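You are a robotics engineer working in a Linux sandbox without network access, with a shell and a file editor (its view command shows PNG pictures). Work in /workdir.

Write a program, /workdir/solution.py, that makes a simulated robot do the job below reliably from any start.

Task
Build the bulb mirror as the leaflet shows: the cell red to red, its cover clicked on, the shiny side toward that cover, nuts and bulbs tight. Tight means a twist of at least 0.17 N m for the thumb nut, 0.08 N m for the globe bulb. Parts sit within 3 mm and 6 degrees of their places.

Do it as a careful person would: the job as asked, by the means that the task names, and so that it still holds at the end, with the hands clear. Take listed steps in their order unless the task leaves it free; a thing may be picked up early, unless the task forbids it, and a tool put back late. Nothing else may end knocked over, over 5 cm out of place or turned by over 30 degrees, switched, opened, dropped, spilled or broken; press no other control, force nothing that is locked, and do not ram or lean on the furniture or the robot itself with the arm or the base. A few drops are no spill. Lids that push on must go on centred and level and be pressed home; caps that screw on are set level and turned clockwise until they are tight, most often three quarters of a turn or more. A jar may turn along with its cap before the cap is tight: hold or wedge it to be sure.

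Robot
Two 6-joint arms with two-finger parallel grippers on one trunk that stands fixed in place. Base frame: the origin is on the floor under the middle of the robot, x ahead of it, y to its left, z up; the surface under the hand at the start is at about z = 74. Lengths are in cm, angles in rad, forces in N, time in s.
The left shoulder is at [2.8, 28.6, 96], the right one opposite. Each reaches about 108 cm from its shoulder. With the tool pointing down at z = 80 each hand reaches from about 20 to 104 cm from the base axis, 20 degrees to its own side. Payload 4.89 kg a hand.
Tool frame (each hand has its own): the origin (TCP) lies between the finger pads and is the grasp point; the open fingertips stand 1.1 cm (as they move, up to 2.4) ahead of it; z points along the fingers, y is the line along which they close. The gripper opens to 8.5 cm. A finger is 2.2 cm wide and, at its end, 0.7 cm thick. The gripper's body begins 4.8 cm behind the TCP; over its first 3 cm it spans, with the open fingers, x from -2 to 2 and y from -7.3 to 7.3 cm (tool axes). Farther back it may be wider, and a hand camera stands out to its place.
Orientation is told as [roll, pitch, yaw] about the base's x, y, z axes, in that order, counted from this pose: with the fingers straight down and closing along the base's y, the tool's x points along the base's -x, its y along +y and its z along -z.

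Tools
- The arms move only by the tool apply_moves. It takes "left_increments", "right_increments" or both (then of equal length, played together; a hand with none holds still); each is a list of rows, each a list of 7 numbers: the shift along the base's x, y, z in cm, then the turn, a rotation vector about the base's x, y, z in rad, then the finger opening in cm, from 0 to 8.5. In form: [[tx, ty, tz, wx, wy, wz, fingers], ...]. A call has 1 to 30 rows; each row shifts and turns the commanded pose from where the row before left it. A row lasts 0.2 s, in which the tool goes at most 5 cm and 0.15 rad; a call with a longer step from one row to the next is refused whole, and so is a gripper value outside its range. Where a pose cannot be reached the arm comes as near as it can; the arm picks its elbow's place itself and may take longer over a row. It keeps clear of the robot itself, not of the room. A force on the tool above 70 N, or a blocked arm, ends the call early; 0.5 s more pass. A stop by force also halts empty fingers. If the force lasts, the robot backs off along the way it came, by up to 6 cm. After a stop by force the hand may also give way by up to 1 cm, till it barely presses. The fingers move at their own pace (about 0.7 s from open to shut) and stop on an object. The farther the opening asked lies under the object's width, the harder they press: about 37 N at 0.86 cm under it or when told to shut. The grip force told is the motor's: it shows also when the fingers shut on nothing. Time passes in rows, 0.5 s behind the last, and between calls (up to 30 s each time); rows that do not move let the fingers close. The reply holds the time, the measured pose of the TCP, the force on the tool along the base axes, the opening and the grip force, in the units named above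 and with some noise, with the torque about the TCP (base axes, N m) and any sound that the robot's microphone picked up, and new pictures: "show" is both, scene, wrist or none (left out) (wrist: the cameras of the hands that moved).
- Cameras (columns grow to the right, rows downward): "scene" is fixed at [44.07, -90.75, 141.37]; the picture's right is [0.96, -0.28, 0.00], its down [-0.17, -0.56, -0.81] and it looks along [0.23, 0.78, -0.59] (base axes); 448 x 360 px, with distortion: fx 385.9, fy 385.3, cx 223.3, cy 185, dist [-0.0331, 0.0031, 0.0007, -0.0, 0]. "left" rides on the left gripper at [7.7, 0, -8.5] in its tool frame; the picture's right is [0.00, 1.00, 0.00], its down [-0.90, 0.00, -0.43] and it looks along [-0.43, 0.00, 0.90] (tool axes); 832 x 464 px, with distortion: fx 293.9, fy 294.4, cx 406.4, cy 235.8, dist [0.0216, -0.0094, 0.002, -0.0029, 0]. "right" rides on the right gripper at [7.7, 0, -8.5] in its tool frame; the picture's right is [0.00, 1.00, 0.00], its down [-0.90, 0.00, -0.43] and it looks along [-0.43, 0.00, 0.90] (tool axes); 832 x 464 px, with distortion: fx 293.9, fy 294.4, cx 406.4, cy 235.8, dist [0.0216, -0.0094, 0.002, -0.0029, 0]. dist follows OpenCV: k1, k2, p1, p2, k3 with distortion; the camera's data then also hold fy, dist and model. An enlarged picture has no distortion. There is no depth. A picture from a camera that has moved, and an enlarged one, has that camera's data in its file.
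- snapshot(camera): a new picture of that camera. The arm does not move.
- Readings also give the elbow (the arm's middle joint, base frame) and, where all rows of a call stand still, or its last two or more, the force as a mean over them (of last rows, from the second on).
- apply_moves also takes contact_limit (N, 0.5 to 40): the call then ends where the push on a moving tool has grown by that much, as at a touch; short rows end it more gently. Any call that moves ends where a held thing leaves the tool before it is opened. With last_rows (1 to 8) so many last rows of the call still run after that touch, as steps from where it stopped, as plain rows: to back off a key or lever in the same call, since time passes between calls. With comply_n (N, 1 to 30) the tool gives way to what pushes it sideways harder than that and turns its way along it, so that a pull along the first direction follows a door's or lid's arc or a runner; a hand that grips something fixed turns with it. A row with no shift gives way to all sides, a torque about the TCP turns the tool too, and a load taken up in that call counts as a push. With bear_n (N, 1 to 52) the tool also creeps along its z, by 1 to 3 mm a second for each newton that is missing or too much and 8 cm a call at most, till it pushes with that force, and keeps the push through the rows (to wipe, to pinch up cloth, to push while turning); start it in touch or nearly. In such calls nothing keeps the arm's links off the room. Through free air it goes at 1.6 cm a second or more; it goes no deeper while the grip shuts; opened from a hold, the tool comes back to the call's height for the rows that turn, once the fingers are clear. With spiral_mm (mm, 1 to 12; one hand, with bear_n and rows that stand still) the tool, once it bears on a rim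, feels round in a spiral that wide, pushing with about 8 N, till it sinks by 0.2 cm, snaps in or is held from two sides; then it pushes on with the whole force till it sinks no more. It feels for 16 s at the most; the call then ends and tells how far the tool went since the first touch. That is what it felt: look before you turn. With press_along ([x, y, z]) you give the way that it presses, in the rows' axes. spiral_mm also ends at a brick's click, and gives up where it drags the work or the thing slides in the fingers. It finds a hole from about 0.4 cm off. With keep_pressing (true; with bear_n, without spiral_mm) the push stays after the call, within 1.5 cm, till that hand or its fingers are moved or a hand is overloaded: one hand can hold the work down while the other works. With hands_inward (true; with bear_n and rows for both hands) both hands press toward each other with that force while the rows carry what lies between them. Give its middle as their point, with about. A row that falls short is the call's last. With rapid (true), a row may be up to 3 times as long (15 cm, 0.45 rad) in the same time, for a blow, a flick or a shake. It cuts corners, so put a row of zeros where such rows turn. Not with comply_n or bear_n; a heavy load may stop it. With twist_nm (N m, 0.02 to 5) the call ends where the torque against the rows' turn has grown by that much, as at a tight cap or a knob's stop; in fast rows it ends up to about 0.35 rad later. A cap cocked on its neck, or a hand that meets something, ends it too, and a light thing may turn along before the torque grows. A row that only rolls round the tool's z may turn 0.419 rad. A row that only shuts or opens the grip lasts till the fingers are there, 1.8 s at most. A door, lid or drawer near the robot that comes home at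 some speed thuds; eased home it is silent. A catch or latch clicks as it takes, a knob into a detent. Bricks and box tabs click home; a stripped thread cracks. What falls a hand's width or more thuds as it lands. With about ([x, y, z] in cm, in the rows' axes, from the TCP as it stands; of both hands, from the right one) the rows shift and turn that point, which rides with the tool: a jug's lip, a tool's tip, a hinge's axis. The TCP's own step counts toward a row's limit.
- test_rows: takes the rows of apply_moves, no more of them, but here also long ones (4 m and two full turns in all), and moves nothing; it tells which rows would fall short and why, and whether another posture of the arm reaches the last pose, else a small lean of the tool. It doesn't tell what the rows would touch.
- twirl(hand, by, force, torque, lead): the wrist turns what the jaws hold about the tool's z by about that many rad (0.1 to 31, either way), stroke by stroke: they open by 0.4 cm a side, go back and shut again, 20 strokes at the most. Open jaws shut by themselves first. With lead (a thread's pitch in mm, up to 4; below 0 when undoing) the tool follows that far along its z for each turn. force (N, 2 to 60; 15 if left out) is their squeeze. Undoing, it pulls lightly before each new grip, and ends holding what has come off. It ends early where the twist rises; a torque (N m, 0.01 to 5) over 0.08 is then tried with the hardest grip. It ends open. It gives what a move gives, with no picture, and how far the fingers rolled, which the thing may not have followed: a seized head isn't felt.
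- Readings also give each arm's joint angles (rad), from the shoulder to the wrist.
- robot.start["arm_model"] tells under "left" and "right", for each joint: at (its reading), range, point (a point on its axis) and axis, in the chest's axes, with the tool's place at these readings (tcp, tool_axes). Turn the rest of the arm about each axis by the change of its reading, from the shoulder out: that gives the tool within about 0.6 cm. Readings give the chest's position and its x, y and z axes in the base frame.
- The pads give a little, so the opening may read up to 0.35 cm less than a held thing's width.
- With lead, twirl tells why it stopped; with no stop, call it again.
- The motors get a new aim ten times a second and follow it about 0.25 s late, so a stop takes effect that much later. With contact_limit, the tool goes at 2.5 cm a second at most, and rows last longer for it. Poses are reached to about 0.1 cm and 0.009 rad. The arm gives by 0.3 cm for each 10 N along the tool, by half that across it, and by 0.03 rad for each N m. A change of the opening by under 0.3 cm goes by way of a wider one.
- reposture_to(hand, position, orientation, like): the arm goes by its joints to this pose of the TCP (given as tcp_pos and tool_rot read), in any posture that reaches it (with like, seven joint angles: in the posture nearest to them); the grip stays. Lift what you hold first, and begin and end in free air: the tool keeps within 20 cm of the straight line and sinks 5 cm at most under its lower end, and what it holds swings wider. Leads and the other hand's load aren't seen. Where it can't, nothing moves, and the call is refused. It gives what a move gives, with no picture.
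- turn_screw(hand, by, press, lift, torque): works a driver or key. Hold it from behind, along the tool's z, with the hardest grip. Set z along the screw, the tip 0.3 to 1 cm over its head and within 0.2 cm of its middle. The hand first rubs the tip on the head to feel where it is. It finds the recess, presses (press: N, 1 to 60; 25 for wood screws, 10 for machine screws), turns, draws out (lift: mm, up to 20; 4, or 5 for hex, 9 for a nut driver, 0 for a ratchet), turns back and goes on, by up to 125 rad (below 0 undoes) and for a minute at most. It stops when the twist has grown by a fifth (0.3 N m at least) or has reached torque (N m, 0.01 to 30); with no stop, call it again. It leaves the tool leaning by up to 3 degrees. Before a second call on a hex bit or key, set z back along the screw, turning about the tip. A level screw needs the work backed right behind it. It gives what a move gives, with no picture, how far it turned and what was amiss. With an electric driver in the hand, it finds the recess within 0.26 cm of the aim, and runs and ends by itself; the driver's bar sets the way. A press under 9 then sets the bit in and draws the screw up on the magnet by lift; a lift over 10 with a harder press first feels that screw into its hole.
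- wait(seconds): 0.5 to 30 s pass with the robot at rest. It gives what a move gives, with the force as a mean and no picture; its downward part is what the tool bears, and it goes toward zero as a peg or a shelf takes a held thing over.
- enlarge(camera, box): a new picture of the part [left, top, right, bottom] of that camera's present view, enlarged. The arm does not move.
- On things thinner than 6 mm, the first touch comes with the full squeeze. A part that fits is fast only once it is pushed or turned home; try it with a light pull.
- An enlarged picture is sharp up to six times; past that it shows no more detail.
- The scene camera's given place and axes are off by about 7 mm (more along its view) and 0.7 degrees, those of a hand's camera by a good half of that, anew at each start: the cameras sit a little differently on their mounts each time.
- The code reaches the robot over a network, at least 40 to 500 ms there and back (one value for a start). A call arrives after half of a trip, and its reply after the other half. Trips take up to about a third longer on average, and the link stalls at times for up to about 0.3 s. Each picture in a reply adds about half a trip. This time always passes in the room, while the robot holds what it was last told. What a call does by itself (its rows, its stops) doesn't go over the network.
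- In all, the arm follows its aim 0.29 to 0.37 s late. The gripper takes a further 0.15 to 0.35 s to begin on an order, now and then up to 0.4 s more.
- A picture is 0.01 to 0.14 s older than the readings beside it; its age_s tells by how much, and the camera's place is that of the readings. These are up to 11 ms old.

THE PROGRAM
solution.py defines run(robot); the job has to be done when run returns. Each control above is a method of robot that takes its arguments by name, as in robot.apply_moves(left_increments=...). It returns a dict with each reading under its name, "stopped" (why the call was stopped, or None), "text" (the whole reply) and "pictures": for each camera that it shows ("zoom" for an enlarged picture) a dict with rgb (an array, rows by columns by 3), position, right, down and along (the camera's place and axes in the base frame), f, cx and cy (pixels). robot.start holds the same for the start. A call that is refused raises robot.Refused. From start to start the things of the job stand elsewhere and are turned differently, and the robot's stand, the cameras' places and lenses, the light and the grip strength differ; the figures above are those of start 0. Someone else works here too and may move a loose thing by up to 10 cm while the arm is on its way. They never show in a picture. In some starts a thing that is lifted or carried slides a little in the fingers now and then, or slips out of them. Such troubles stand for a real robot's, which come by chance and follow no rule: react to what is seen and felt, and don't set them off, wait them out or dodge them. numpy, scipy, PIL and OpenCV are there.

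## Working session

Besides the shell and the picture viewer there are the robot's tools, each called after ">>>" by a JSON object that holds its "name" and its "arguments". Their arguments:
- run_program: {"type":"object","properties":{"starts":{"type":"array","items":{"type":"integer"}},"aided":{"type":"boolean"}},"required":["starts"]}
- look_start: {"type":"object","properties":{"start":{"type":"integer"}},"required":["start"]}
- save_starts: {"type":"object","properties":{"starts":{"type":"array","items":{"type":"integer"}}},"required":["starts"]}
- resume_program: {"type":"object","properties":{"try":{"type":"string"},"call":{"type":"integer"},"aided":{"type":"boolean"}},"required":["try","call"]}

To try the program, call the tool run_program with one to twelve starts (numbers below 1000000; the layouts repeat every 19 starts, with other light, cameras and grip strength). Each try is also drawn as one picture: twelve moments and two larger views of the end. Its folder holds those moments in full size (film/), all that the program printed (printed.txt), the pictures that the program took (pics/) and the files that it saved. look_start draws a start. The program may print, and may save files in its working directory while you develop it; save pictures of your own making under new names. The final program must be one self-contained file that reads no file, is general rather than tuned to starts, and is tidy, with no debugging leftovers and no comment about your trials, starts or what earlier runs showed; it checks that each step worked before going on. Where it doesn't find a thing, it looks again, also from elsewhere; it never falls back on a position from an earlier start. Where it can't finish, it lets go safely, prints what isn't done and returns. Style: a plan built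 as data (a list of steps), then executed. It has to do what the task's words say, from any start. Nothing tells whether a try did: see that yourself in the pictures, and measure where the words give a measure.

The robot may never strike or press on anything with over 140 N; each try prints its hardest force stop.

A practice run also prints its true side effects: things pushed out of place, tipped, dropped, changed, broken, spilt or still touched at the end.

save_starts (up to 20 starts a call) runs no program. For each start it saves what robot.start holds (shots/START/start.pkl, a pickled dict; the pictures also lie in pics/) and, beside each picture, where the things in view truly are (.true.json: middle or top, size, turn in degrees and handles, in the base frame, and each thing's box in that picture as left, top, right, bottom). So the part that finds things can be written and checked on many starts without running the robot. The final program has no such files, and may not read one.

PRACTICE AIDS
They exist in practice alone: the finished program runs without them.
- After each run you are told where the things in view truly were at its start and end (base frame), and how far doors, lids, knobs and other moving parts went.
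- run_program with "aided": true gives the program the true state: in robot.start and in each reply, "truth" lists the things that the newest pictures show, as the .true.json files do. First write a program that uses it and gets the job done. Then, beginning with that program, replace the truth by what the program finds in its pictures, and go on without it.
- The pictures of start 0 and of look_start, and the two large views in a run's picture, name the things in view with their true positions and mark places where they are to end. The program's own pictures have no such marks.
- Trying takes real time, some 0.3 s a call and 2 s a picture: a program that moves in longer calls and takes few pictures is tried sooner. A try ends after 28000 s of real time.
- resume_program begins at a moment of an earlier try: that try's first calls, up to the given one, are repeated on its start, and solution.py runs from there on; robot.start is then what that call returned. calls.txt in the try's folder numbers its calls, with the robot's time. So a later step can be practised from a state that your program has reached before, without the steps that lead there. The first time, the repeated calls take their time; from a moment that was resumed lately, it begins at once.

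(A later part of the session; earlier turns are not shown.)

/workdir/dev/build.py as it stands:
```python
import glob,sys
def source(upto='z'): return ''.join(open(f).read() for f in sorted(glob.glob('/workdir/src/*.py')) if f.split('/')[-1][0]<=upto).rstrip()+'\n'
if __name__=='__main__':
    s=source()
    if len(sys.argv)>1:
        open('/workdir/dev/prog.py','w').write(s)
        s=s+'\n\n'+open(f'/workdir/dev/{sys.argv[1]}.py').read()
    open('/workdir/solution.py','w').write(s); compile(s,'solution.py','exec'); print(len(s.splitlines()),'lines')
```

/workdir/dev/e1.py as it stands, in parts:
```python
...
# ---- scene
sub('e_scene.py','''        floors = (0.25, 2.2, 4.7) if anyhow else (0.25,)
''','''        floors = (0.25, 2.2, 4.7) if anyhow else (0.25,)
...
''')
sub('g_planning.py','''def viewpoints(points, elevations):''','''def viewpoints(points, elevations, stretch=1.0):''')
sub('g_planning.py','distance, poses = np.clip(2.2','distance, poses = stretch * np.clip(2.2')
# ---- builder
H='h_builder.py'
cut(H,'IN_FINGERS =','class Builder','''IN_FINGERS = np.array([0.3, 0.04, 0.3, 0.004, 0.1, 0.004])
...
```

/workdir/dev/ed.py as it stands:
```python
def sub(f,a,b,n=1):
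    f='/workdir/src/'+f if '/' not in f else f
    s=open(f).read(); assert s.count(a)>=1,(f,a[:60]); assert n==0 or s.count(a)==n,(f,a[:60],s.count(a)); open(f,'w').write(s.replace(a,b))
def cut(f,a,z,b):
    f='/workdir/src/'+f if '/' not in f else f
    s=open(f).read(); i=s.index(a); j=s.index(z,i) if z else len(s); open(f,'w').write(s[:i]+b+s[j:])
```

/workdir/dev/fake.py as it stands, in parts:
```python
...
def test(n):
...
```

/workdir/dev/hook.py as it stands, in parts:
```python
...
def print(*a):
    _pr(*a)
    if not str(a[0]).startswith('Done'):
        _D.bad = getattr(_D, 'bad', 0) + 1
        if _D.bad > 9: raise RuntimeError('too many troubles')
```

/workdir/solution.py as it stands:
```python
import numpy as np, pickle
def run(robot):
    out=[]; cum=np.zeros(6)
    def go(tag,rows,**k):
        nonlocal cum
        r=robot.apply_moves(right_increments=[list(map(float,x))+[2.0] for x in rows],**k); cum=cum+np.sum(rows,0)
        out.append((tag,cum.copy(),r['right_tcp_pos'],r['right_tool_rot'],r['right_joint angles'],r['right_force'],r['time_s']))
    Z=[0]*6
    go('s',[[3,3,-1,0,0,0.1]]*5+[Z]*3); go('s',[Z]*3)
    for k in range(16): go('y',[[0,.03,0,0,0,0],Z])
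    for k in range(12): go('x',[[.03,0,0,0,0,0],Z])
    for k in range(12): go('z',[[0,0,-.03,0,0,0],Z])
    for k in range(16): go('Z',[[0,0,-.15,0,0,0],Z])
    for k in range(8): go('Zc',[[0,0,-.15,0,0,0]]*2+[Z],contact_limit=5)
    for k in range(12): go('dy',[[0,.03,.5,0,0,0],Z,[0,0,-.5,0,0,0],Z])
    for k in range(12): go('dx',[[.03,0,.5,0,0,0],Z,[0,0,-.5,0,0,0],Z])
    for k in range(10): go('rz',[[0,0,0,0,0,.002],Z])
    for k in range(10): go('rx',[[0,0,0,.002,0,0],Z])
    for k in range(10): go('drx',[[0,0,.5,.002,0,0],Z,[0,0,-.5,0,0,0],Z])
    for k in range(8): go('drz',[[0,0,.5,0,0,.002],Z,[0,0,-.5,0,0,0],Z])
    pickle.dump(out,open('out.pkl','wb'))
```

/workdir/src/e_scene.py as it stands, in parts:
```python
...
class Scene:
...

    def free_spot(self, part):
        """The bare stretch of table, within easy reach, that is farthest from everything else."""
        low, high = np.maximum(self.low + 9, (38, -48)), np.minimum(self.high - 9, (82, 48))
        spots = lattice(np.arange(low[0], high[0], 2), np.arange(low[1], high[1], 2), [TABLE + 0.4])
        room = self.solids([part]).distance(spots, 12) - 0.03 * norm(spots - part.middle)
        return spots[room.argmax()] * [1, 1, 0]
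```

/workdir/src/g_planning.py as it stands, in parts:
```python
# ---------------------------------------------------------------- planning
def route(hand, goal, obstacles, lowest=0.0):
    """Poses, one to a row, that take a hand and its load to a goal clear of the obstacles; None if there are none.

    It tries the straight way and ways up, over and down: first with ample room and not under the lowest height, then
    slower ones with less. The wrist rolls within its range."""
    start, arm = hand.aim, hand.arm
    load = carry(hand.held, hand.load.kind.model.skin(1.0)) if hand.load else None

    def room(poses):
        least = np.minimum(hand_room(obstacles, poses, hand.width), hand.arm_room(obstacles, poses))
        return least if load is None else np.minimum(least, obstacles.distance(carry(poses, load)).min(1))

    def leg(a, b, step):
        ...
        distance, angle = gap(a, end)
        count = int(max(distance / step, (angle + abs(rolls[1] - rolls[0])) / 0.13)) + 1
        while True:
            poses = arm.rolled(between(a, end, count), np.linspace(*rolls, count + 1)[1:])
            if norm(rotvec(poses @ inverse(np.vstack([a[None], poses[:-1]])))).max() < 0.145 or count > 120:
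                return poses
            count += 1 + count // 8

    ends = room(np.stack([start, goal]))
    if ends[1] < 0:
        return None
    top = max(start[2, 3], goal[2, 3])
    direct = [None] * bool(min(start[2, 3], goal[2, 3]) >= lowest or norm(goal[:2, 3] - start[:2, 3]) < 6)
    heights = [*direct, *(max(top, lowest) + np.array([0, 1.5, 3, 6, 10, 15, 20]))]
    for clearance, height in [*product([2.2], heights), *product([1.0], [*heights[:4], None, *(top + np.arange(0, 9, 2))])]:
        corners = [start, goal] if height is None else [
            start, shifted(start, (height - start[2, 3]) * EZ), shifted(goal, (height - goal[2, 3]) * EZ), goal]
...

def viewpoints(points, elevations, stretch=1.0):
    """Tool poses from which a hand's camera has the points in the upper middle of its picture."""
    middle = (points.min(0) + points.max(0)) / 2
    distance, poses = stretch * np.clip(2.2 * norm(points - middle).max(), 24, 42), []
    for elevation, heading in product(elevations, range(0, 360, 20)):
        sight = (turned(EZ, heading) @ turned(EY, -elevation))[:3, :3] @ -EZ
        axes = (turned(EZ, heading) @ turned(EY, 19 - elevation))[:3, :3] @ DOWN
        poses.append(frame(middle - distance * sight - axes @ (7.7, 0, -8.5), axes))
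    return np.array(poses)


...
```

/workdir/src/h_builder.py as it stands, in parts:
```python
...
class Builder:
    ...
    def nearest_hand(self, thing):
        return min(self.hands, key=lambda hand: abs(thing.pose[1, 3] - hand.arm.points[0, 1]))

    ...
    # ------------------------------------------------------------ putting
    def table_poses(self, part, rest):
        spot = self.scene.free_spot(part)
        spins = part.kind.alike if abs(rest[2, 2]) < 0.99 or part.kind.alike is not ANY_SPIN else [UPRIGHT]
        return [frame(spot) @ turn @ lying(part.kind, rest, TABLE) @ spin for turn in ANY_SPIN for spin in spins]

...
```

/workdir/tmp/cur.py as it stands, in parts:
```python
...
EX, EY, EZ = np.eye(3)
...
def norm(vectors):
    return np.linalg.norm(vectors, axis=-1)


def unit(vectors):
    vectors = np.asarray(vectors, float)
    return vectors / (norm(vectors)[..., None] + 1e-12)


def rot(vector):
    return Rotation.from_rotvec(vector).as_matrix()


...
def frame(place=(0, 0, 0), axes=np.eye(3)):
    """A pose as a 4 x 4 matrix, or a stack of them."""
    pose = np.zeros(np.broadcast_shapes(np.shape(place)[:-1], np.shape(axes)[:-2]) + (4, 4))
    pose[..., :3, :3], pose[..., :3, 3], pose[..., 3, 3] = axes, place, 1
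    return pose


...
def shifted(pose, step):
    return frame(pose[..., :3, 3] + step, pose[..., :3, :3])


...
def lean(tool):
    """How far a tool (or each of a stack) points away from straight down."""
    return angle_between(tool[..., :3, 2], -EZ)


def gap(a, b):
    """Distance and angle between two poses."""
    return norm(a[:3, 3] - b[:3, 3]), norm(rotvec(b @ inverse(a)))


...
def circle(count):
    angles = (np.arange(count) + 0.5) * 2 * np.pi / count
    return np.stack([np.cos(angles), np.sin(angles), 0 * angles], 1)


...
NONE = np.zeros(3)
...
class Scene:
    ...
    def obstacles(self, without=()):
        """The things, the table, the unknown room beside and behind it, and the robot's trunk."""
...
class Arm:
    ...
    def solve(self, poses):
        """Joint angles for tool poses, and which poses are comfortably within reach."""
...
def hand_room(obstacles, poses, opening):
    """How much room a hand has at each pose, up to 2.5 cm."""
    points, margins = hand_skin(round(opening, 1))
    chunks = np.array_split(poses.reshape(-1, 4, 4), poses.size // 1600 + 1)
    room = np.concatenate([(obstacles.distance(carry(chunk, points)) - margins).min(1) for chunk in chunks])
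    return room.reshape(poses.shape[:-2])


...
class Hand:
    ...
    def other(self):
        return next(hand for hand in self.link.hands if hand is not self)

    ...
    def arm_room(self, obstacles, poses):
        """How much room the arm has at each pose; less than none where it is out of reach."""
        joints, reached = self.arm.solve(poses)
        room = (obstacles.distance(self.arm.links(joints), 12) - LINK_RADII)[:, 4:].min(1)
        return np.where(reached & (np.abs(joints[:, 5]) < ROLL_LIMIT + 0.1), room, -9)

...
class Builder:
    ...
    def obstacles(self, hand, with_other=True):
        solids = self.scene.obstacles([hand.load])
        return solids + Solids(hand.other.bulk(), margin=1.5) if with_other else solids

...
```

```bash
cd /workdir; sleep 45; cat tmp/fa.txt | cut -c1-200; sed -n '/===== 7/,$p' tmp/fb.txt | cut -c1-200 | head; cat dev/lib.py dev/t_post.py
```

```text
===== 2 15
  grasp cell right cost 0.60 hold0 open 3.3 lean 0.00/0.00 5.2s t=86 calls 48 pics 28 cpu 9
  grasp cover right cost 0.64 hold0 open 4.8 lean 0.00/0.00 5.3s t=139 calls 76 pics 37 cpu 18
At the cover: the cover is not in the fingers any more.
  grasp cover left cost 0.61 hold0 open 4.8 lean 0.00/0.00 3.2s t=201 calls 106 pics 48 cpu 23
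  grasp post left cost 0.54 hold0 open 3.5 lean 0.00/0.00 0.9s t=258 calls 138 pics 60 cpu 27
  grasp post left cost 0.47 hold0 open 3.5 lean 0.00/0.00 0.6s t=318 calls 170 pics 72 cpu 30
  grasp panel left cost 0.15 hold0 open 2.0 lean 0.00/0.00 0.7s t=373 calls 201 pics 84 cpu 34
  grasp light bar left cost 0.16 hold0 open 4.5 lean 0.00/0.00 2.9s t=437 calls 237 pics 98 cpu 40
  grasp nut right cost 1.66 hold0 open 4.0 lean 0.35/0.35 4.8s t=486 calls 268 pics 111 cpu 48
  !! room right -0.29 [62.5  -3.   91.71] ['tighten', 'regrip', 'grip', 'rest']
  grasp nut right cost 1.10 hold0 open 4.0 lean 0.17/0.17 3.6s t=654 calls 352 pics 129 cpu 56
  !! room right -0.29 [62.5  17.   91.71] ['tighten', 'regrip', 'grip', 'rest']
  grasp bulb right cost 1.19 hold0 open 4.3 lean 0.17/0.17 4.2s t=805 calls 429 pics 147 cpu 65
At the middle bulb: there is no free way for the right hand.
At the middle bulb: there is no free way for the right hand.
At the middle bulb: there is no free way for the right hand.
At the middle bulb: there is no free way for the right hand.
At the middle bulb: there is no free way for the right hand.
At the middle bulb: there is no free way for the right hand.
Stopped: the middle bulb did not succeed. Not done: the middle bulb; the second bulb; the third bulb.
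end t=863 calls 456 pics 150 cpu 93
===== 5 15
  grasp cell right cost 0.63 hold0 open 3.3 lean 0.00/0.00 4.6s t=87 calls 48 pics 28 cpu 8
  grasp cover right cost 0.84 hold0 open 4.8 lean 0.00/0.00 3.6s t=137 calls 76 pics 37 cpu 14
  grasp post left cost 0.58 hold0 open 3.5 lean 0.00/0.00 0.7s t=188 calls 105 pics 48 cpu 18
  grasp post left cost 0.44 hold0 open 3.5 lean 0.00/0.00 0.7s t=250 calls 138 pics 60 cpu 21
  grasp panel left cost 0.18 hold0 open 2.0 lean 0.00/0.00 0.4s t=302 calls 168 pics 72 cpu 24
  grasp light bar left cost 0.23 hold0 open 4.5 lean 0.00/0.00 2.1s t=360 calls 204 pics 87 cpu 29
  grasp nut left cost 0.47 hold0 open 4.0 lean 0.00/0.00 5.3s t=404 calls 235 pics 100 cpu 38
  !! room left -0.28 [57.72 -4.34 91.71] ['tighten', 'regrip', 'grip', 'rest']
  grasp nut right cost 0.29 hold0 open 4.0 lean 0.00/0.00 3.1s t=564 calls 313 pics 118 cpu 45
  !! room right -0.29 [59.47 15.59 91.71] ['tighten', 'regrip', 'grip', 'rest']
  grasp bulb right cost 0.46 hold0 open 4.3 lean 0.00/0.00 14.0s t=741 calls 396 pics 136 cpu 66
  grasp bulb right cost 0.28 hold0 open 4.3 lean 0.00/0.00 12.8s t=853 calls 456 pics 151 cpu 82
  grasp bulb right cost 0.26 hold0 open 4.3 lean 0.00/0.00 5.1s t=964 calls 516 pics 166 cpu 91
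end t=1078 calls 575 pics 180 cpu 94
===== 12 15
  grasp cell right cost 0.52 hold0 open 3.3 lean 0.02/0.00 3.2s t=89 calls 48 pics 28 cpu 6
  grasp cover right cost 0.23 hold0 open 4.8 lean 0.02/0.00 1.5s t=143 calls 76 pics 37 cpu 10
  grasp post left cost 0.69 hold0 open 3.5 lean 0.00/0.00 1.1s t=193 calls 105 pics 48 cpu 14
  grasp post left cost 0.57 hold0 open 3.5 lean 0.02/0.00 0.6s t=256 calls 138 pics 60 cpu 17
  grasp panel left cost 0.28 hold0 open 2.0 lean 0.00/0.00 0.4s t=312 calls 169 pics 72 cpu 20
  grasp light bar left cost 0.36 hold0 open 4.5 lean 0.09/0.00 2.2s t=369 calls 205 pics 86 cpu 25
  grasp nut right cost 0.25 hold0 open 4.0 lean 0.11/0.00 4.8s t=415 calls 235 pics 99 cpu 32
  !! room right -0.29 [58.22  5.27 91.71] ['tighten', 'regrip', 'grip', 'rest']
  grasp nut right cost 0.23 hold0 open 4.0 lean 0.12/0.00 2.2s t=591 calls 318 pics 117 cpu 40
  !! room right -0.29 [41.19 -5.21 91.71] ['tighten', 'regrip', 'grip', 'rest']
  grasp bulb right cost 0.25 hold0 open 4.3 lean 0.04/0.00 10.0s t=760 calls 400 pics 135 cpu 55
  grasp bulb right cost 0.35 hold0 open 4.3 lean 0.21/0.00 11.3s t=872 calls 460 pics 150 cpu 71
  grasp bulb right cost 0.27 hold0 open 4.3 lean 0.17/0.00 6.5s t=986 calls 520 pics 165 cpu 82
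end t=1106 calls 581 pics 179 cpu 88
===== 7 15
  grasp cell right cost 0.72 hold0 open 3.3 lean 0.01/0.00 3.2s t=88 calls 48 pics 27 cpu 6
  grasp cover right cost 0.57 hold0 open 4.8 lean 0.01/0.00 2.3s t=142 calls 76 pics 36 cpu 11
At the cover: the cover is not in the fingers any more.
  grasp cover left cost 0.52 hold0 open 4.8 lean 0.00/0.00 1.9s t=202 calls 105 pics 47 cpu 15
  grasp post left cost 0.48 hold0 open 3.5 lean 0.01/0.00 0.5s t=260 calls 136 pics 58 cpu 20
At the first post, groove inward: there is no free way for the right hand.
At the first post, groove inward: there is no free way for the right hand.
At the first post, groove inward: there is no free way for the right hand.
At the first post, groove inward: there is no free way for the right hand.
import sys,json,pickle,time,glob,os; sys.path.insert(0,'/workdir/dev')
import build; open(f'/workdir/tmp/cur{os.getpid()}','w').write(build.source()); os.replace(f'/workdir/tmp/cur{os.getpid()}','/workdir/tmp/cur.py'); sys.path.insert(0,'/workdir/tmp')
from cur import *
np.set_printoptions(precision=2,suppress=True,linewidth=200)
def truth(s):
    T={}
    for c in ['scene','left','right']:
        for t in json.load(open(f'/workdir/shots/{s%19}/pics/000_{c}.true.json'))['things']: T[(t['name'],tuple(t['centre']))]=t
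    return list(T.values())
MOUNT0=frame([7.68,0,-8.48],np.array([[0,1,0],[-.9023,0,-.4311],[-.4311,0,.9023]]).T)
def mkview(pic,cam,w=8.5):
    v=View(pic,cam,None); v.robot=Solids([(gripper_model(w),v.told@inverse(MOUNT0))]); return v
def overlay(view,groups,others=None):
    im=np.ascontiguousarray(view.rgb[...,::-1]).copy(); allt=[t for g in groups for t in g]+list(others or [])
    for g in groups:
        e=measure_edges(view,g,solids_of([t for t in allt if t not in g]),.1)
        for u,ok in zip(view.project(e.points),e.matched): cv2.circle(im,tuple(int(a) for a in np.round(u*8)),8,(0,255,0) if ok else (0,0,255),-1,cv2.LINE_AA,3)
    return im
def sheet(ims,out,cols=2,w=832):
    ims=[cv2.resize(i,(w,int(w*464/832)),interpolation=cv2.INTER_AREA) for i in ims]
    while len(ims)%cols: ims.append(ims[0]*0)
    cv2.imwrite(out,np.vstack([np.hstack(ims[i:i+cols]) for i in range(0,len(ims),cols)]))
def yaw(p): return np.degrees(np.arctan2(p[1,0],p[0,0]))
from t_search import *
import cur
def prep(s):
    V,cams=load(s); S=Scene(); f=f'/workdir/tmp/prep{s}.pkl'; K={k.name:k for k in(LEAFLET,BULB_TRAY,FRAME_TRAY,FOOT)}
    if not os.path.exists(f):
        S.find_table(V); A=S.chart(V); S.find_furniture(A); S.find_foot(A); calibrate(S.foot,V,S.solids(S.built),(1,.7,.5,.3,.2,.2)); A=S.chart(V); S.find_furniture(A)
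        pickle.dump((S.low,S.high,[(t.kind.name,t.pose) for t in S.things],{h:c.correction for h,c in cams.items()}),open(f,'wb'))
    S.low,S.high,T,C=pickle.load(open(f,'rb')); T=[Thing(K[n],p) for n,p in T]; S.furniture,S.built=T[:-1],T[-1:]
    for h in C: cams[h].correction=C[h]
    return V,S,S.chart(V)
if __name__=='__main__':
  for s in map(int,sys.argv[2:]):
    V,S,A=prep(s); kind=getattr(cur,sys.argv[1]); tr=[t for t in truth(s) if NAMES.get(t['name']) is kind]; print(s,[(t['centre'],t['yaw']) for t in tr])
    p=lying(kind,UPRIGHT,TABLE+.25)
    for sc,ch in A.search([Thing(kind,p)],S.things,range(0,360,12 if kind is POST else 5),len(tr)+2):
        t0=time.time(); r,q=best_reading(kind,ch@p,V,S.solids(),LOOSE*[1,1,.5,.5,.5,1.5],.6,1)
        print(f'  {sc:.2f}',ch[:2,3],round(yaw(ch)),'->',Thing(kind,q).middle,round(yaw(q)),f'tilt {np.degrees(angle_between(q[:3,2],EZ)):.0f} e{r.edges:.2f} c{r.colour:.2f} {time.time()-t0:.1f}s')
```

```bash
cd /workdir/dev; cat > t_way.py <<'EOF'
from fake import *
TR=Builder.travel
def travel(b,hand,goal,may_ask=True):
    try: return TR(b,hand,goal,may_ask)
    except Trouble as t:
        if 'free way' in str(t):
            print('  NOWAY',hand.side,[f.name for f in traceback.extract_stack()][-7:-1],'from',hand.aim[:3,3],hand.aim[:3,2],'to',goal[:3,3],goal[:3,2],'other',hand.other.aim[:3,3],hand.other.aim[:3,2])
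            P=np.stack([hand.aim,goal])
            for n,o in (('scene',b.obstacles(hand,False)),('all',b.obstacles(hand))): print('   ',n,hand_room(o,P,hand.width),hand.arm_room(o,P),hand.arm.solve(P))
            pickle.dump((hand.side,hand.aim,goal,hand.other.aim),open('/workdir/tmp/noway.pkl','wb'))
            if may_ask: os._exit(0)
        raise
Builder.travel=travel
test(int(sys.argv[1]))
EOF
export OMP_NUM_THREADS=1 OPENBLAS_NUM_THREADS=1; (python -u t_way.py 2 > ../tmp/fa.txt 2>&1 &) ; python -u t_way.py 7 | tail -22; sleep 50; tail -12 ../tmp/fa.txt
```

```text
       [-0.32, -0.21,  1.92,  1.71,  1.57, -2.2 ]]), array([ True,  True]))
    all [2.55 2.55] [5.7 5.7] (array([[ 0.34,  0.96,  0.81,  1.41,  1.04, -2.2 ],
       [-0.32, -0.21,  1.92,  1.71,  1.57, -2.2 ]]), array([ True,  True]))
At the first post, groove inward: there is no free way for the right hand.
Stopped: the first post, groove inward did not succeed. Not done: the first post, groove inward; the second post, groove inward; the panel, shiny side to the cover; the light bar; the first nut; the second nut; the middle bulb; the second bulb; the third bulb.
At setting a part down: the post cannot be set down as it is held.
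At setting a part down: the post cannot be set down as it is held.
The left hand stays where it is: setting a part down did not succeed.
  NOWAY right ['test', 'run', 'withdraw', 'persist', '<lambda>', 'park'] from [68.37  7.48 89.86] [-0.45  0.38 -0.81] to [ 48. -42. 108.] [ 0.  0. -1.] other [73.18 35.69 87.33] [-0.01  0.01 -1.  ]
    scene [2.55 2.55] [5.7 5.7] (array([[ 0.34,  0.96,  0.81,  1.41,  1.04, -2.2 ],
       [-0.32, -0.21,  1.92,  1.71,  1.57, -2.2 ]]), array([ True,  True]))
    all [2.55 2.55] [5.7 5.7] (array([[ 0.34,  0.96,  0.81,  1.41,  1.04, -2.2 ],
       [-0.32, -0.21,  1.92,  1.71,  1.57, -2.2 ]]), array([ True,  True]))
At clearing a hand: there is no free way for the right hand.
  NOWAY right ['test', 'run', 'withdraw', 'persist', '<lambda>', 'park'] from [68.37  7.48 89.86] [-0.45  0.38 -0.81] to [ 48. -42. 108.] [ 0.  0. -1.] other [73.18 35.69 87.33] [-0.01  0.01 -1.  ]
    scene [2.55 2.55] [5.7 5.7] (array([[ 0.34,  0.96,  0.81,  1.41,  1.04, -2.2 ],
       [-0.32, -0.21,  1.92,  1.71,  1.57, -2.2 ]]), array([ True,  True]))
    all [2.55 2.55] [5.7 5.7] (array([[ 0.34,  0.96,  0.81,  1.41,  1.04, -2.2 ],
       [-0.32, -0.21,  1.92,  1.71,  1.57, -2.2 ]]), array([ True,  True]))
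At clearing a hand: there is no free way for the right hand.
The right hand stays where it is: clearing a hand did not succeed.
end t=275 calls 143 pics 59 cpu 44
  grasp panel left cost 0.15 hold0 open 2.0 lean 0.00/0.00 0.7s t=373 calls 201 pics 84 cpu 31
  grasp light bar left cost 0.16 hold0 open 4.5 lean 0.00/0.00 2.6s t=437 calls 237 pics 98 cpu 37
  grasp nut right cost 1.66 hold0 open 4.0 lean 0.35/0.35 3.5s t=486 calls 268 pics 111 cpu 43
  !! room right -0.29 [62.5  -3.   91.71] ['tighten', 'regrip', 'grip', 'rest']
  grasp nut right cost 1.10 hold0 open 4.0 lean 0.17/0.17 3.5s t=654 calls 352 pics 129 cpu 50
  !! room right -0.29 [62.5  17.   91.71] ['tighten', 'regrip', 'grip', 'rest']
  grasp bulb right cost 1.19 hold0 open 4.3 lean 0.17/0.17 4.0s t=805 calls 429 pics 147 cpu 59
  NOWAY right ['perform', 'persist', '<lambda>', 'mount', 'put_in', 'insert'] from [68.98 -1.45 81.36] [-0.13  0.11 -0.98] to [62.71  6.88 96.38] [-0.15  0.09 -0.98] other [ 48.  42. 108.] [ 0.  0. -1.]
    scene [0.69 2.55] [4.5 5.7] (array([[ 0.34,  0.81,  1.27,  1.99,  1.42, -2.11],
       [ 0.48,  0.68,  1.09,  1.68,  1.42, -2.14]]), array([ True,  True]))
    all [0.69 2.55] [4.5 5.7] (array([[ 0.34,  0.81,  1.27,  1.99,  1.42, -2.11],
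       [ 0.48,  0.68,  1.09,  1.68,  1.42, -2.14]]), array([ True,  True]))
```

```bash
cd /workdir; cat dev/ed.py; cat > dev/e2.py <<'EOF'
from ed import *
cut('g_planning.py', '    ends = room(np.stack([start, goal]))', 'def viewpoints(', '''    def passable(corners, clearance):
        poses = np.vstack([leg(a, b, 1.5) for a, b in zip(corners, corners[1:])])
        needed = np.minimum.reduce([np.full(len(poses), clearance)] + [
            least - 0.15 * (2.2 / clearance) + 0.14 * clearance * norm(poses[:, :2, 3] - end[:2, 3])
            for least, end in zip(ends, (start, goal))])
        return (room(poses) > needed).all()

    def way_up(end, height, clearance, sidesteps):
        """The corners of a way from an end up to a height: straight, or with a step aside and the tool set upright."""
        upright = rot(unit(np.cross(end[:3, 2], -EZ)) * lean(end)) @ end[:3, :3]
        ways = [[end, frame((*end[:2, 3], height), end[:3, :3])]] + [
            [end, shifted(end, aside + EZ), frame((*(end[:3, 3] + aside)[:2], height), upright)] for aside in sidesteps]
        return next((way for way in ways if passable(way, clearance)), None)

    ends = room(np.stack([start, goal]))
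    if ends[1] < 0:
        return None
    top = max(start[2, 3], goal[2, 3])
    direct = [None] * bool(min(start[2, 3], goal[2, 3]) >= lowest or norm(goal[:2, 3] - start[:2, 3]) < 6)
    heights = [*direct, *(max(top, lowest) + np.array([0, 1.5, 3, 6, 10, 15, 20]))]
    for clearance, height, sidesteps in [*product([2.2], heights, [()]), *product([1.0], [*heights[:4], None], [()]),
                                         *product([1.0], max(top, lowest) + np.array([1, 8, 16]), [SIDESTEPS]),
                                         *product([1.0], top + np.arange(0, 9, 2), [()])]:
        up = [start] if height is None else way_up(start, height, clearance, sidesteps)
        down = up and ([goal] if height is None else way_up(goal, height, clearance, sidesteps))
        if down and passable([up[-1], down[-1]], clearance):
            corners, pace = up + down[::-1], clearance * (1.4 if hand.load else 2.0)
            legs = [np.vstack([leg(a, b, pace), b[None]]) for a, b in zip(corners, corners[1:]) if sum(gap(a, b)) > 0.01]
            return np.vstack(legs + [goal[None]])
    return None


''')
sub('g_planning.py', '''def route(hand''', '''SIDESTEPS = np.vstack([NONE, 4 * circle(8), 10 * circle(8)])


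def route(hand''')
sub('e_scene.py', '''    def free_spot(self, part):
        """The bare stretch of table, within easy reach, that is farthest from everything else."""''', '''    def free_spot(self, part, shoulder):
        """The bare stretch of table, within easy reach of a shoulder, that is farthest from everything else."""''')
sub('e_scene.py', '''- 0.03 * norm(spots - part.middle)
''', '''- 0.03 * norm(spots - part.middle)
        room -= 0.5 * np.maximum(0, norm(spots[:, :2] - shoulder[:2]) - 70)
''')
sub('h_builder.py', '''    def table_poses(self, part, rest):
        spot = self.scene.free_spot(part)''', '''    def table_poses(self, part, rest):
        spot = self.scene.free_spot(part, (self.holder or self.nearest_hand(part)).arm.points[0])''')
EOF
cd dev; python e2.py; grep -n "^NONE" ../src/*.py
export OMP_NUM_THREADS=1 OPENBLAS_NUM_THREADS=1; (python -u fake.py 2 16 > ../tmp/fa.txt 2>&1 &) ; python -u fake.py 7 0 | grep -v "grasp\|tighten" | cut -c1-200; sleep 20; grep -v "grasp\|tighten" ../tmp/fa.txt| cut -c1-200
```

```text
def sub(f,a,b,n=1):
    f='/workdir/src/'+f if '/' not in f else f
    s=open(f).read(); assert s.count(a)>=1,(f,a[:60]); assert n==0 or s.count(a)==n,(f,a[:60],s.count(a)); open(f,'w').write(s.replace(a,b))
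def cut(f,a,z,b):
    f='/workdir/src/'+f if '/' not in f else f
    s=open(f).read(); i=s.index(a); j=s.index(z,i) if z else len(s); open(f,'w').write(s[:i]+b+s[j:])
../src/b_models.py:3:NONE = np.zeros(3)
===== 7 15
At the cover: the cover is not in the fingers any more.
end t=1214 calls 620 pics 192 cpu 88
===== 0 15
end t=1111 calls 582 pics 177 cpu 111
===== 2 15
At the cover: the cover is not in the fingers any more.
end t=1163 calls 615 pics 191 cpu 86
===== 16 15
end t=1107 calls 582 pics 180 cpu 90
```

```bash
cd /workdir; python dev/build.py dbg; df -h /workdir | tail -1; du -sh runs
```

```text
2169 lines
/dev/vda        252G  2.4G   79G   3% /
785M	runs
```

>>> {"name": "run_program", "arguments": {"starts": [19,21,27,32], "aided": true}}

```text
start 19: the program ran to its end; ended at 496 s after 209 calls; force stops 0; side effects: none; picture: runs/015_start19/film.png
truly, at the start (base frame, cm): mirror foot middle [78.2, -7.1, 82.2], turned -81.0 degrees; grooved post middle [70.4, 29.6, 80.0], turned 176.0 degrees; grooved post middle [69.4, 15.6, 80.0], turned 176.0 degrees; mirror panel middle [77.2, 22.1, 79.9], turned -94.0 degrees; light bar middle [73.8, 38.4, 76.0], turned 7.0 degrees; battery cell middle [61.9, -30.0, 75.4], turned -90.0 degrees; battery cover middle [67.4, -42.9, 75.7], turned 64.0 degrees; thumb nut middle [83.5, -23.7, 74.6], turned -27.0 degrees; thumb nut middle [53.7, -39.5, 74.6], turned -7.0 degrees; globe bulb middle [62.1, -2.9, 76.2], turned -156.0 degrees; globe bulb middle [63.2, -15.2, 76.2], turned -21.0 degrees; globe bulb middle [78.5, -54.1, 76.2], turned 57.0 degrees; frame tray middle [68.1, 22.7, 75.7], turned -94.0 degrees; bulb tray middle [68.5, -36.0, 75.0], turned -90.0 degrees
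truly, at the end (base frame, cm): mirror foot middle [78.2, -7.1, 82.2], turned -82.0 degrees; grooved post middle [78.8, 2.9, 81.7], turned -82.0 degrees; grooved post middle [81.6, -16.4, 81.7], turned 100.0 degrees; mirror panel middle [80.2, -6.7, 81.6], turned -82.0 degrees; light bar middle [73.8, 38.4, 76.0], turned 7.0 degrees; battery cell middle [75.9, -7.4, 77.3], turned -82.0 degrees; battery cover middle [75.9, -7.4, 77.5], turned 98.0 degrees; thumb nut middle [83.5, -23.7, 74.6], turned -27.0 degrees; thumb nut middle [53.7, -39.5, 74.6], turned -7.0 degrees; globe bulb middle [62.1, -2.9, 76.2], turned -156.0 degrees; globe bulb middle [63.2, -15.2, 76.2], turned -21.0 degrees; globe bulb middle [78.5, -54.1, 76.2], turned 57.0 degrees; mirror leaflet middle [96.4, -9.3, 87.3], turned -90.0 degrees; frame tray middle [68.1, 22.7, 75.7], turned -94.0 degrees; bulb tray middle [68.5, -36.0, 75.0], turned -90.0 degrees
[209] The panel is 0.21 cm and 1 degrees off its seat.
[209] At the panel, shiny side to the cover: there is no free way for the left hand.
[209] At the panel, shiny side to the cover: there is no free way for the left hand.
[209] At the panel, shiny side to the cover: there is no free way for the left hand.
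[209] At the panel, shiny side to the cover: there is no free way for the left hand.
[209] At the panel, shiny side to the cover: there is no free way for the left hand.
[209] At the panel, shiny side to the cover: there is no free way for the left hand.
[209] Stopped: the panel, shiny side to the cover did not succeed. Not done: the panel, shiny side to the cover; the light bar; the first nut; the second nut; the middle bulb; the second bulb; the third bul
[209] At clearing a hand: there is no free way for the left hand.
[209] At clearing a hand: there is no free way for the left hand.
builder.withdraw()
    ~~~~~~~~~~~~~~~~^^
  File "solution.py", line 2054, in withdraw
    self.persist("clearing a hand", lambda: self.park(hand), 2)
    ~~~~~~~~~~~~^^^^^^^^^^^^^^^^^^^^^^^^^^^^^^^^^^^^^^^^^^^^^^^
  File "solution.py", line 2028, in persist
    print(f"At {name}: {trouble}.")
    ~~~~~^^^^^^^^^^^^^^^^^^^^^^^^^^
  File "<string>", line 20, in print
RuntimeError: too many troubles

calls 209 robot 493s real 799s cpu 161s built 5

start 21: the program ran to its end; ended at 749 s after 327 calls; force stops 0; side effects: none; picture: runs/015_start21/film.png
truly, at the start (base frame, cm): mirror foot middle [60.5, 7.0, 82.2], turned -90.0 degrees; grooved post middle [62.9, 44.7, 80.0], turned 176.0 degrees; grooved post middle [62.0, 30.7, 80.0], turned 176.0 degrees; mirror panel middle [69.8, 37.3, 79.9], turned -94.0 degrees; light bar middle [50.7, 35.5, 76.7], turned -90.0 degrees; battery cell middle [53.0, -17.8, 75.4], turned -96.0 degrees; battery cover middle [46.7, -3.6, 75.2], turned -29.0 degrees; thumb nut middle [68.7, -12.2, 74.9], turned 70.0 degrees; thumb nut middle [61.8, -7.5, 74.6], turned 84.0 degrees; globe bulb middle [51.2, 8.9, 76.2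], turned -116.0 degrees; globe bulb middle [67.7, -20.7, 76.7], turned -86.0 degrees; globe bulb middle [68.8, -1.3, 76.2], turned -175.0 degrees; frame tray middle [60.7, 37.8, 75.7], turned -94.0 degrees; bulb tray middle [59.0, -24.4, 75.0], turned -96.0 degrees; mirror leaflet middle [84.7, 4.8, 87.3], turned -90.0 degrees
truly, at the end (base frame, cm): mirror foot middle [60.5, 6.9, 82.2], turned -90.0 degrees; grooved post middle [48.0, -0.3, 79.5], turned -105.0 degrees; grooved post middle [62.5, -2.9, 81.7], turned 90.0 degrees; mirror panel middle [69.8, 37.3, 79.9], turned -94.0 degrees; light bar middle [50.7, 35.5, 76.7], turned -90.0 degrees; battery cell middle [58.1, 6.9, 77.3], turned -90.0 degrees; battery cover middle [58.1, 6.9, 77.5], turned -90.0 degrees; thumb nut middle [68.7, -12.2, 74.9], turned 71.0 degrees; thumb nut middle [61.8, -7.5, 74.6], turned 84.0 degrees; globe bulb middle [51.2, 8.9, 76.2], turned -116.0 degrees; globe bulb middle [67.8, -20.7, 76.7], turned -86.0 degrees; globe bulb middle [68.8, -1.3, 76.2], turned -175.0 degrees; bulb tray middle [59.0, -24.4, 75.0], turned -96.0 degrees; mirror leaflet middle [84.7, 4.8, 87.3], turned -90.0 degrees; frame tray middle [60.7, 37.8, 75.7], turned -94.0 degrees
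[170] The post stopped 1.2 cm short of its seat.
[189] The post stopped 1.5 cm short of its seat.
[208] The post stopped 1.4 cm short of its seat.
[230] The post stopped 1.0 cm short of its seat.
[234] At the second post, groove inward: the left arm did not reach its goal.
[255] The post stopped 1.4 cm short of its seat.
[274] The post stopped 1.6 cm short of its seat.
[294] The post stopped 1.5 cm short of its seat.
[313] The post stopped 1.4 cm short of its seat.
[327] At the second post, groove inward: the post does not go in.
64, in run
    builder.perform(step)
    ~~~~~~~~~~~~~~~^^^^^^
  File "solution.py", line 2046, in perform
    self.persist(step.name, lambda: self.mount(step))
    ~~~~~~~~~~~~^^^^^^^^^^^^^^^^^^^^^^^^^^^^^^^^^^^^^
  File "solution.py", line 2028, in persist
    print(f"At {name}: {trouble}.")
    ~~~~~^^^^^^^^^^^^^^^^^^^^^^^^^^
  File "<string>", line 20, in print
RuntimeError: too many troubles

calls 327 robot 748s real 1117s cpu 122s built 4

start 27: the program ran to its end; ended at 1483 s after 737 calls; force stops 0; side effects: none; picture: runs/015_start27/film.png
truly, at the start (base frame, cm): mirror foot middle [64.8, 0.3, 82.2], turned -75.0 degrees; grooved post middle [60.5, 39.6, 80.0], turned -174.0 degrees; grooved post middle [62.0, 25.7, 80.0], turned -174.0 degrees; mirror panel middle [68.6, 33.4, 79.9], turned -84.0 degrees; light bar middle [52.4, 16.5, 76.4], turned -90.0 degrees; battery cell middle [51.9, -20.0, 75.4], turned -90.0 degrees; battery cover middle [42.6, -33.0, 75.2], turned -95.0 degrees; thumb nut middle [46.1, -7.2, 74.6], turned -2.0 degrees; thumb nut middle [55.3, -42.4, 74.6], turned 40.0 degrees; globe bulb middle [81.5, -34.4, 75.2], turned -96.0 degrees; globe bulb middle [59.8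, -27.1, 76.7], turned 5.0 degrees; globe bulb middle [43.2, -23.8, 76.2], turned -32.0 degrees; bulb tray middle [58.5, -26.0, 75.0], turned -90.0 degrees; frame tray middle [59.4, 32.4, 75.7], turned -84.0 degrees; mirror leaflet middle [86.1, 6.7, 87.3], turned -95.0 degrees
truly, at the end (base frame, cm): mirror foot middle [64.6, 0.6, 82.2], turned -76.0 degrees; grooved post middle [64.1, 10.6, 81.7], turned -74.0 degrees; grooved post middle [68.9, -8.4, 81.7], turned 103.0 degrees; mirror panel middle [66.6, 1.2, 81.6], turned -76.0 degrees; light bar middle [66.5, 1.1, 88.8], turned -76.0 degrees; battery cell middle [62.2, 0.0, 77.3], turned -76.0 degrees; battery cover middle [62.2, 0.0, 77.5], turned -76.0 degrees; thumb nut middle [69.0, -8.6, 89.6], turned -2.0 degrees; thumb nut middle [64.0, 10.8, 89.6], turned 69.0 degrees; globe bulb middle [81.5, -34.4, 75.2], turned -96.0 degrees; globe bulb middle [59.8, -27.1, 76.7], turned 5.0 degrees; globe bulb middle [43.2, -23.8, 76.2], turned -32.0 degrees; frame tray middle [59.4, 32.4, 75.7], turned -84.0 degrees; bulb tray middle [58.5, -26.0, 75.0], turned -90.0 degrees
[448] At the second nut: the nut does not get tight.
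[506] At the second nut: the nut does not get tight.
[564] At the second nut: the nut does not get tight.
[621] At the second nut: the nut does not get tight.
[678] At the second nut: the nut does not get tight.
[735] At the second nut: the nut does not get tight.
[735] Stopped: the second nut did not succeed. Not done: the second nut; the middle bulb; the second bulb; the third bulb.
calls 737 robot 1483s real 2139s cpu 206s built 8

start 32: the program ran to its end; ended at 1458 s after 722 calls; force stops 0; side effects: none; picture: runs/015_start32/film.png
truly, at the start (base frame, cm): mirror foot middle [65.3, 11.1, 82.2], turned 86.0 degrees; grooved post middle [60.6, 49.1, 80.0], turned -174.0 degrees; grooved post middle [62.0, 35.2, 80.0], turned -174.0 degrees; mirror panel middle [68.7, 42.9, 79.9], turned -84.0 degrees; light bar middle [52.1, 20.0, 76.1], turned -100.0 degrees; battery cell middle [52.1, -9.4, 75.4], turned -88.0 degrees; battery cover middle [54.8, -37.2, 75.2], turned 169.0 degrees; thumb nut middle [49.7, 0.9, 74.6], turned -9.0 degrees; thumb nut middle [80.9, -29.4, 74.6], turned -132.0 degrees; globe bulb middle [43.3, -23.9, 76.2], turned -171.0 degrees; globe bulb middle [52.3, -17.4, 76.7], turned 84.0 degrees; globe bulb middle [47.7, -6.6, 75.8], turned -83.0 degrees; frame tray middle [59.5, 42.0, 75.7], turned -84.0 degrees; mirror leaflet middle [85.8, 8.5, 87.3], turned -91.0 degrees; bulb tray middle [59.0, -15.1, 75.0], turned -88.0 degrees
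truly, at the end (base frame, cm): mirror foot middle [65.1, 10.9, 82.2], turned 87.0 degrees; grooved post middle [62.6, 1.1, 81.7], turned 87.0 degrees; grooved post middle [63.7, 20.8, 81.7], turned -95.0 degrees; mirror panel middle [63.2, 10.8, 81.6], turned 87.0 degrees; light bar middle [63.1, 10.9, 88.8], turned -93.0 degrees; battery cell middle [67.5, 10.7, 77.3], turned 87.0 degrees; battery cover middle [67.5, 10.7, 77.5], turned -93.0 degrees; thumb nut middle [63.7, 21.0, 89.6], turned -49.0 degrees; thumb nut middle [62.6, 1.0, 89.6], turned -119.0 degrees; globe bulb middle [62.8, 5.7, 91.3], turned -106.0 degrees; globe bulb middle [63.3, 16.1, 91.3], turned 134.0 degrees; globe bulb middle [63.1, 10.9, 91.3], turned -17.0 degrees; frame tray middle [59.6, 42.0, 75.7], turned -84.0 degrees; bulb tray middle [59.0, -15.1, 75.0], turned -88.0 degrees
[163] At the second post, groove inward: it is not clear how the post sits in the fingers.
[182] The post stopped 1.5 cm short of its seat.
[202] The post stopped 0.9 cm short of its seat.
[259] The panel is 0.21 cm and 1 degrees off its seat.
[488] The bulb cannot go in as it lies; it is set down elsewhere first.
calls 722 robot 1458s real 2089s cpu 230s built 12
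```

View /workdir/runs/015_start32/film.png

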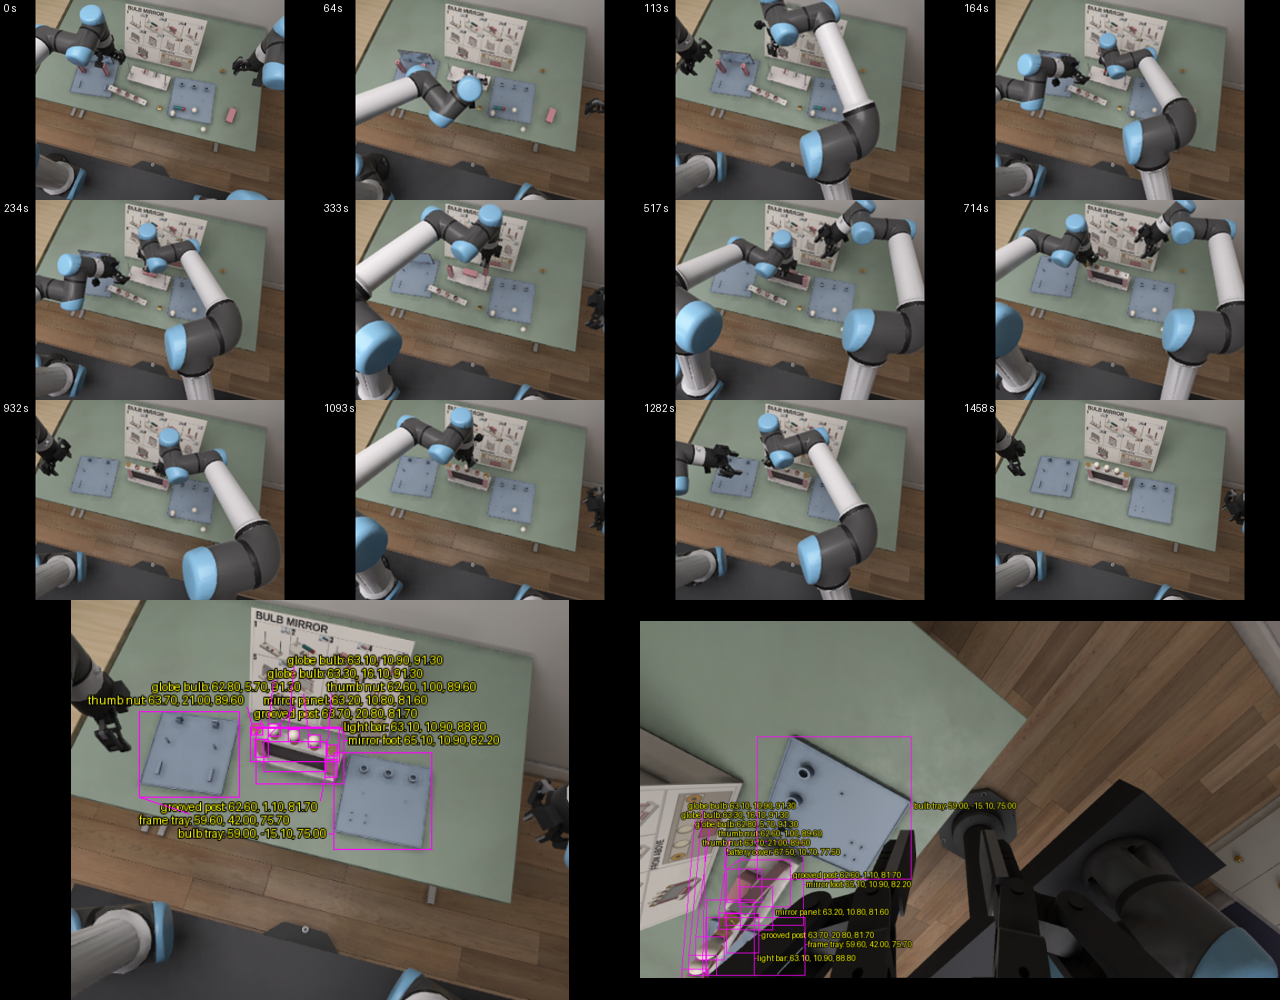

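```bash
cd /workdir; grep -n "TIGHT" runs/015_start32/log.txt; grep -n "###" runs/015_start32/log.txt; grep -n "twist_nm" runs/015_start32/log.txt | sed -e 's/F\[[^]]*\]//' | cut -c1-200
```

```text
806:  TIGHT bulb 0.08 0.100 [0.08 0.15 0.07] 15.8
810:  TIGHT bulb 0.16 0.123 [0.15 0.13 0.09] 14.7
814:  TIGHT bulb 0.24 0.143 [0.15 0.16 0.12] 15.5
818:  TIGHT bulb 0.32 0.137 [0.18 0.12 0.11] 15.5
822:  TIGHT bulb 0.40 0.207 [0.24 0.18 0.2 ] 15.3
125:### Done: the cell, red end to the red plate.
169:### Done: the cover.
220:### Done: the first post, groove inward.
249:### At the second post, groove inward: it is not clear how the post sits in the fingers.
278:### The post stopped 1.5 cm short of its seat.
309:### The post stopped 0.9 cm short of its seat.
339:### Done: the second post, groove inward.
392:### The panel is 0.21 cm and 1 degrees off its seat.
419:### Done: the panel, shiny side to the cover.
464:### Done: the light bar.
568:### Done: the first nut.
685:### Done: the second nut.
697:### The bulb cannot go in as it lies; it is set down elsewhere first.
837:### Done: the middle bulb.
921:### Done: the second bulb.
1002:### Done: the third bulb.
511:342 t643 l 16r {'twist_nm': 0.055} [63.78, 21.14, 92.21] e0.05/0.002  M[-0.02, -0.03, 0.01] w2.41/7.9 j-2.882 screw>run_down>roll  
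518:348 t656 l 16r {'twist_nm': 0.055} [63.83, 21.15, 92.2] e0.09/0.008  M[0.01, -0.05, -0.02] w2.38/7.9 j-2.889 screw>run_down>roll  
525:354 t669 l 16r {'twist_nm': 0.055} [63.81, 21.14, 92.02] e0.10/0.000  M[0.1, -0.06, -0.01] w2.38/8.1 j-2.882 screw>run_down>roll  
532:360 t683 l 16r {'twist_nm': 0.055} [63.79, 21.14, 91.98] e0.10/0.008  M[0.0, 0.05, 0.0] w2.39/8.3 j-2.889 screw>run_down>roll  
540:367 t698 l 16r {'twist_nm': 0.055} [63.87, 21.14, 91.81] e0.13/0.005  M[0.02, -0.02, 0.01] w2.41/7.6 j-2.883 screw>run_down>roll  
547:373 t714 l 30r {'twist_nm': 0.055} [63.79, 21.16, 91.79] e0.06/0.010  M[0.02, -0.07, 0.01] w2.39/8.7 j-2.89 screw>run_down>roll  
554:379 t730 l 30r {'twist_nm': 0.055} [63.7, 21.18, 91.79] e0.08/1.061  M[0.02, 0.02, -0.02] w2.4/8.2 j-1.817 screw>run_down>roll STOP 25 the torque grew by the  
561:385 t742 l 30r {'twist_nm': 0.28} [63.71, 21.13, 91.74] e0.02/1.326  M[-0.02, 0.01, -0.23] w2.39/42.1 j2.414 screw>tighten>roll STOP 9  the torque grew by the  
620:428 t833 r 16r {'twist_nm': 0.055} [62.66, 1.13, 92.25] e0.08/0.008  M[0.04, -0.04, 0.0] w2.4/9.8 j2.882 screw>run_down>roll  
628:435 t848 r 16r {'twist_nm': 0.055} [62.6, 1.04, 92.17] e0.11/0.008  M[0.02, -0.05, 0.01] w2.41/8.6 j2.878 screw>run_down>roll  
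635:441 t862 r 16r {'twist_nm': 0.055} [62.61, 1.11, 92.02] e0.11/0.008  M[0.08, -0.07, -0.01] w2.42/8.5 j2.878 screw>run_down>roll  
642:447 t876 r 16r {'twist_nm': 0.055} [62.57, 1.05, 92.04] e0.09/0.009  M[0.08, -0.06, -0.03] w2.4/8.2 j2.88 screw>run_down>roll  
649:453 t890 r 16r {'twist_nm': 0.055} [62.57, 1.0, 91.83] e0.10/0.005  M[0.05, -0.06, 0.03] w2.4/7.5 j2.878 screw>run_down>roll  
657:460 t909 r 30r {'twist_nm': 0.055} [62.58, 1.01, 91.82] e0.11/0.009  M[0.07, -0.09, 0.0] w2.42/8.2 j2.878 screw>run_down>roll  
664:466 t925 r 30r {'twist_nm': 0.055} [62.53, 0.94, 91.85] e0.12/0.910  M[0.02, 0.04, -0.02] w2.41/8.3 j1.969 screw>run_down>roll STOP 26 the torque grew by the  
671:472 t937 r 30r {'twist_nm': 0.28} [62.39, 1.02, 91.76] e0.13/1.199  M[0.02, 0.02, -0.22] w2.39/42.0 j-2.286 screw>tighten>roll STOP 11 the torque grew by the  
678:478 t945 r 30r {'twist_nm': 0.28} [62.45, 0.94, 91.69] e0.06/1.693  M[0.0, 0.01, -0.03] w2.53/41.8 j-2.782 screw>tighten>roll STOP 3  the torque grew by the  
775:545 t1105 l 16r {'twist_nm': 0.055} [63.05, 10.86, 94.14] e0.05/0.006  M[-0.02, 0.03, 0.0] w2.76/6.2 j-2.883 screw>run_down>roll  
782:551 t1118 l 16r {'twist_nm': 0.055} [63.16, 10.87, 93.88] e0.06/0.004  M[0.0, 0.0, 0.0] w2.75/7.9 j-2.878 screw>run_down>roll  
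789:557 t1131 l 16r {'twist_nm': 0.055} [63.13, 10.85, 93.62] e0.02/0.004  M[-0.01, 0.02, -0.04] w2.76/7.7 j-2.876 screw>run_down>roll  
796:563 t1143 l 30r {'twist_nm': 0.055} [63.07, 10.91, 93.61] e0.18/1.834  M[0.02, -0.01, -0.1] w2.76/8.2 j1.569 screw>run_down>roll STOP 9  the torque grew by the  
829:589 t1174 l 30r {'twist_nm': 0.13} [63.14, 10.85, 93.65] e0.05/1.780  M[-0.07, -0.01, -0.14] w2.76/13.1 j2.868 screw>tighten>roll STOP 2  the torque grew by the  
886:630 t1268 r 16r {'twist_nm': 0.055} [63.35, 16.14, 94.13] e0.04/0.005  M[0.03, -0.02, -0.01] w2.76/5.1 j2.883 screw>run_down>roll  
893:636 t1282 r 16r {'twist_nm': 0.055} [63.36, 16.1, 93.8] e0.07/0.001  M[0.0, 0.04, 0.03] w2.79/7.6 j2.878 screw>run_down>roll  
900:642 t1295 r 16r {'twist_nm': 0.055} [63.37, 16.17, 93.69] e0.02/0.007  M[-0.03, -0.02, 0.02] w2.78/8.0 j2.887 screw>run_down>roll  
907:648 t1307 r 30r {'twist_nm': 0.055} [63.32, 16.14, 93.64] e0.18/1.855  M[0.0, 0.01, -0.08] w2.77/8.0 j-1.546 screw>run_down>roll STOP 9  the torque grew by the  
914:654 t1316 r 30r {'twist_nm': 0.13} [63.34, 16.11, 93.64] e0.02/1.653  M[0.01, -0.01, -0.13] w2.74/15.2 j-2.742 screw>tighten>roll STOP 3  the torque grew by the  
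967:692 t1394 r 16r {'twist_nm': 0.055} [62.75, 5.7, 94.11] e0.06/0.007  M[-0.02, 0.03, 0.01] w2.76/5.9 j2.885 screw>run_down>roll  
974:698 t1408 r 16r {'twist_nm': 0.055} [62.81, 5.76, 93.8] e0.06/0.008  M[0.04, 0.07, 0.01] w2.78/7.1 j2.883 screw>run_down>roll  
981:704 t1424 r 30r {'twist_nm': 0.055} [62.76, 5.71, 93.57] e0.05/0.002  M[0.01, 0.02, 0.04] w2.77/7.5 j2.883 screw>run_down>roll  
988:710 t1436 r 30r {'twist_nm': 0.055} [62.81, 5.69, 93.65] e0.20/1.821  M[0.01, 0.01, -0.07] w2.76/8.1 j-1.585 screw>run_down>roll STOP 9  the torque grew by the  
995:716 t1445 r 30r {'twist_nm': 0.13} [62.81, 5.73, 93.67] e0.02/1.630  M[0.02, -0.01, -0.13] w2.76/15.2 j-2.721 screw>tighten>roll STOP 4  the torque grew by the  
```

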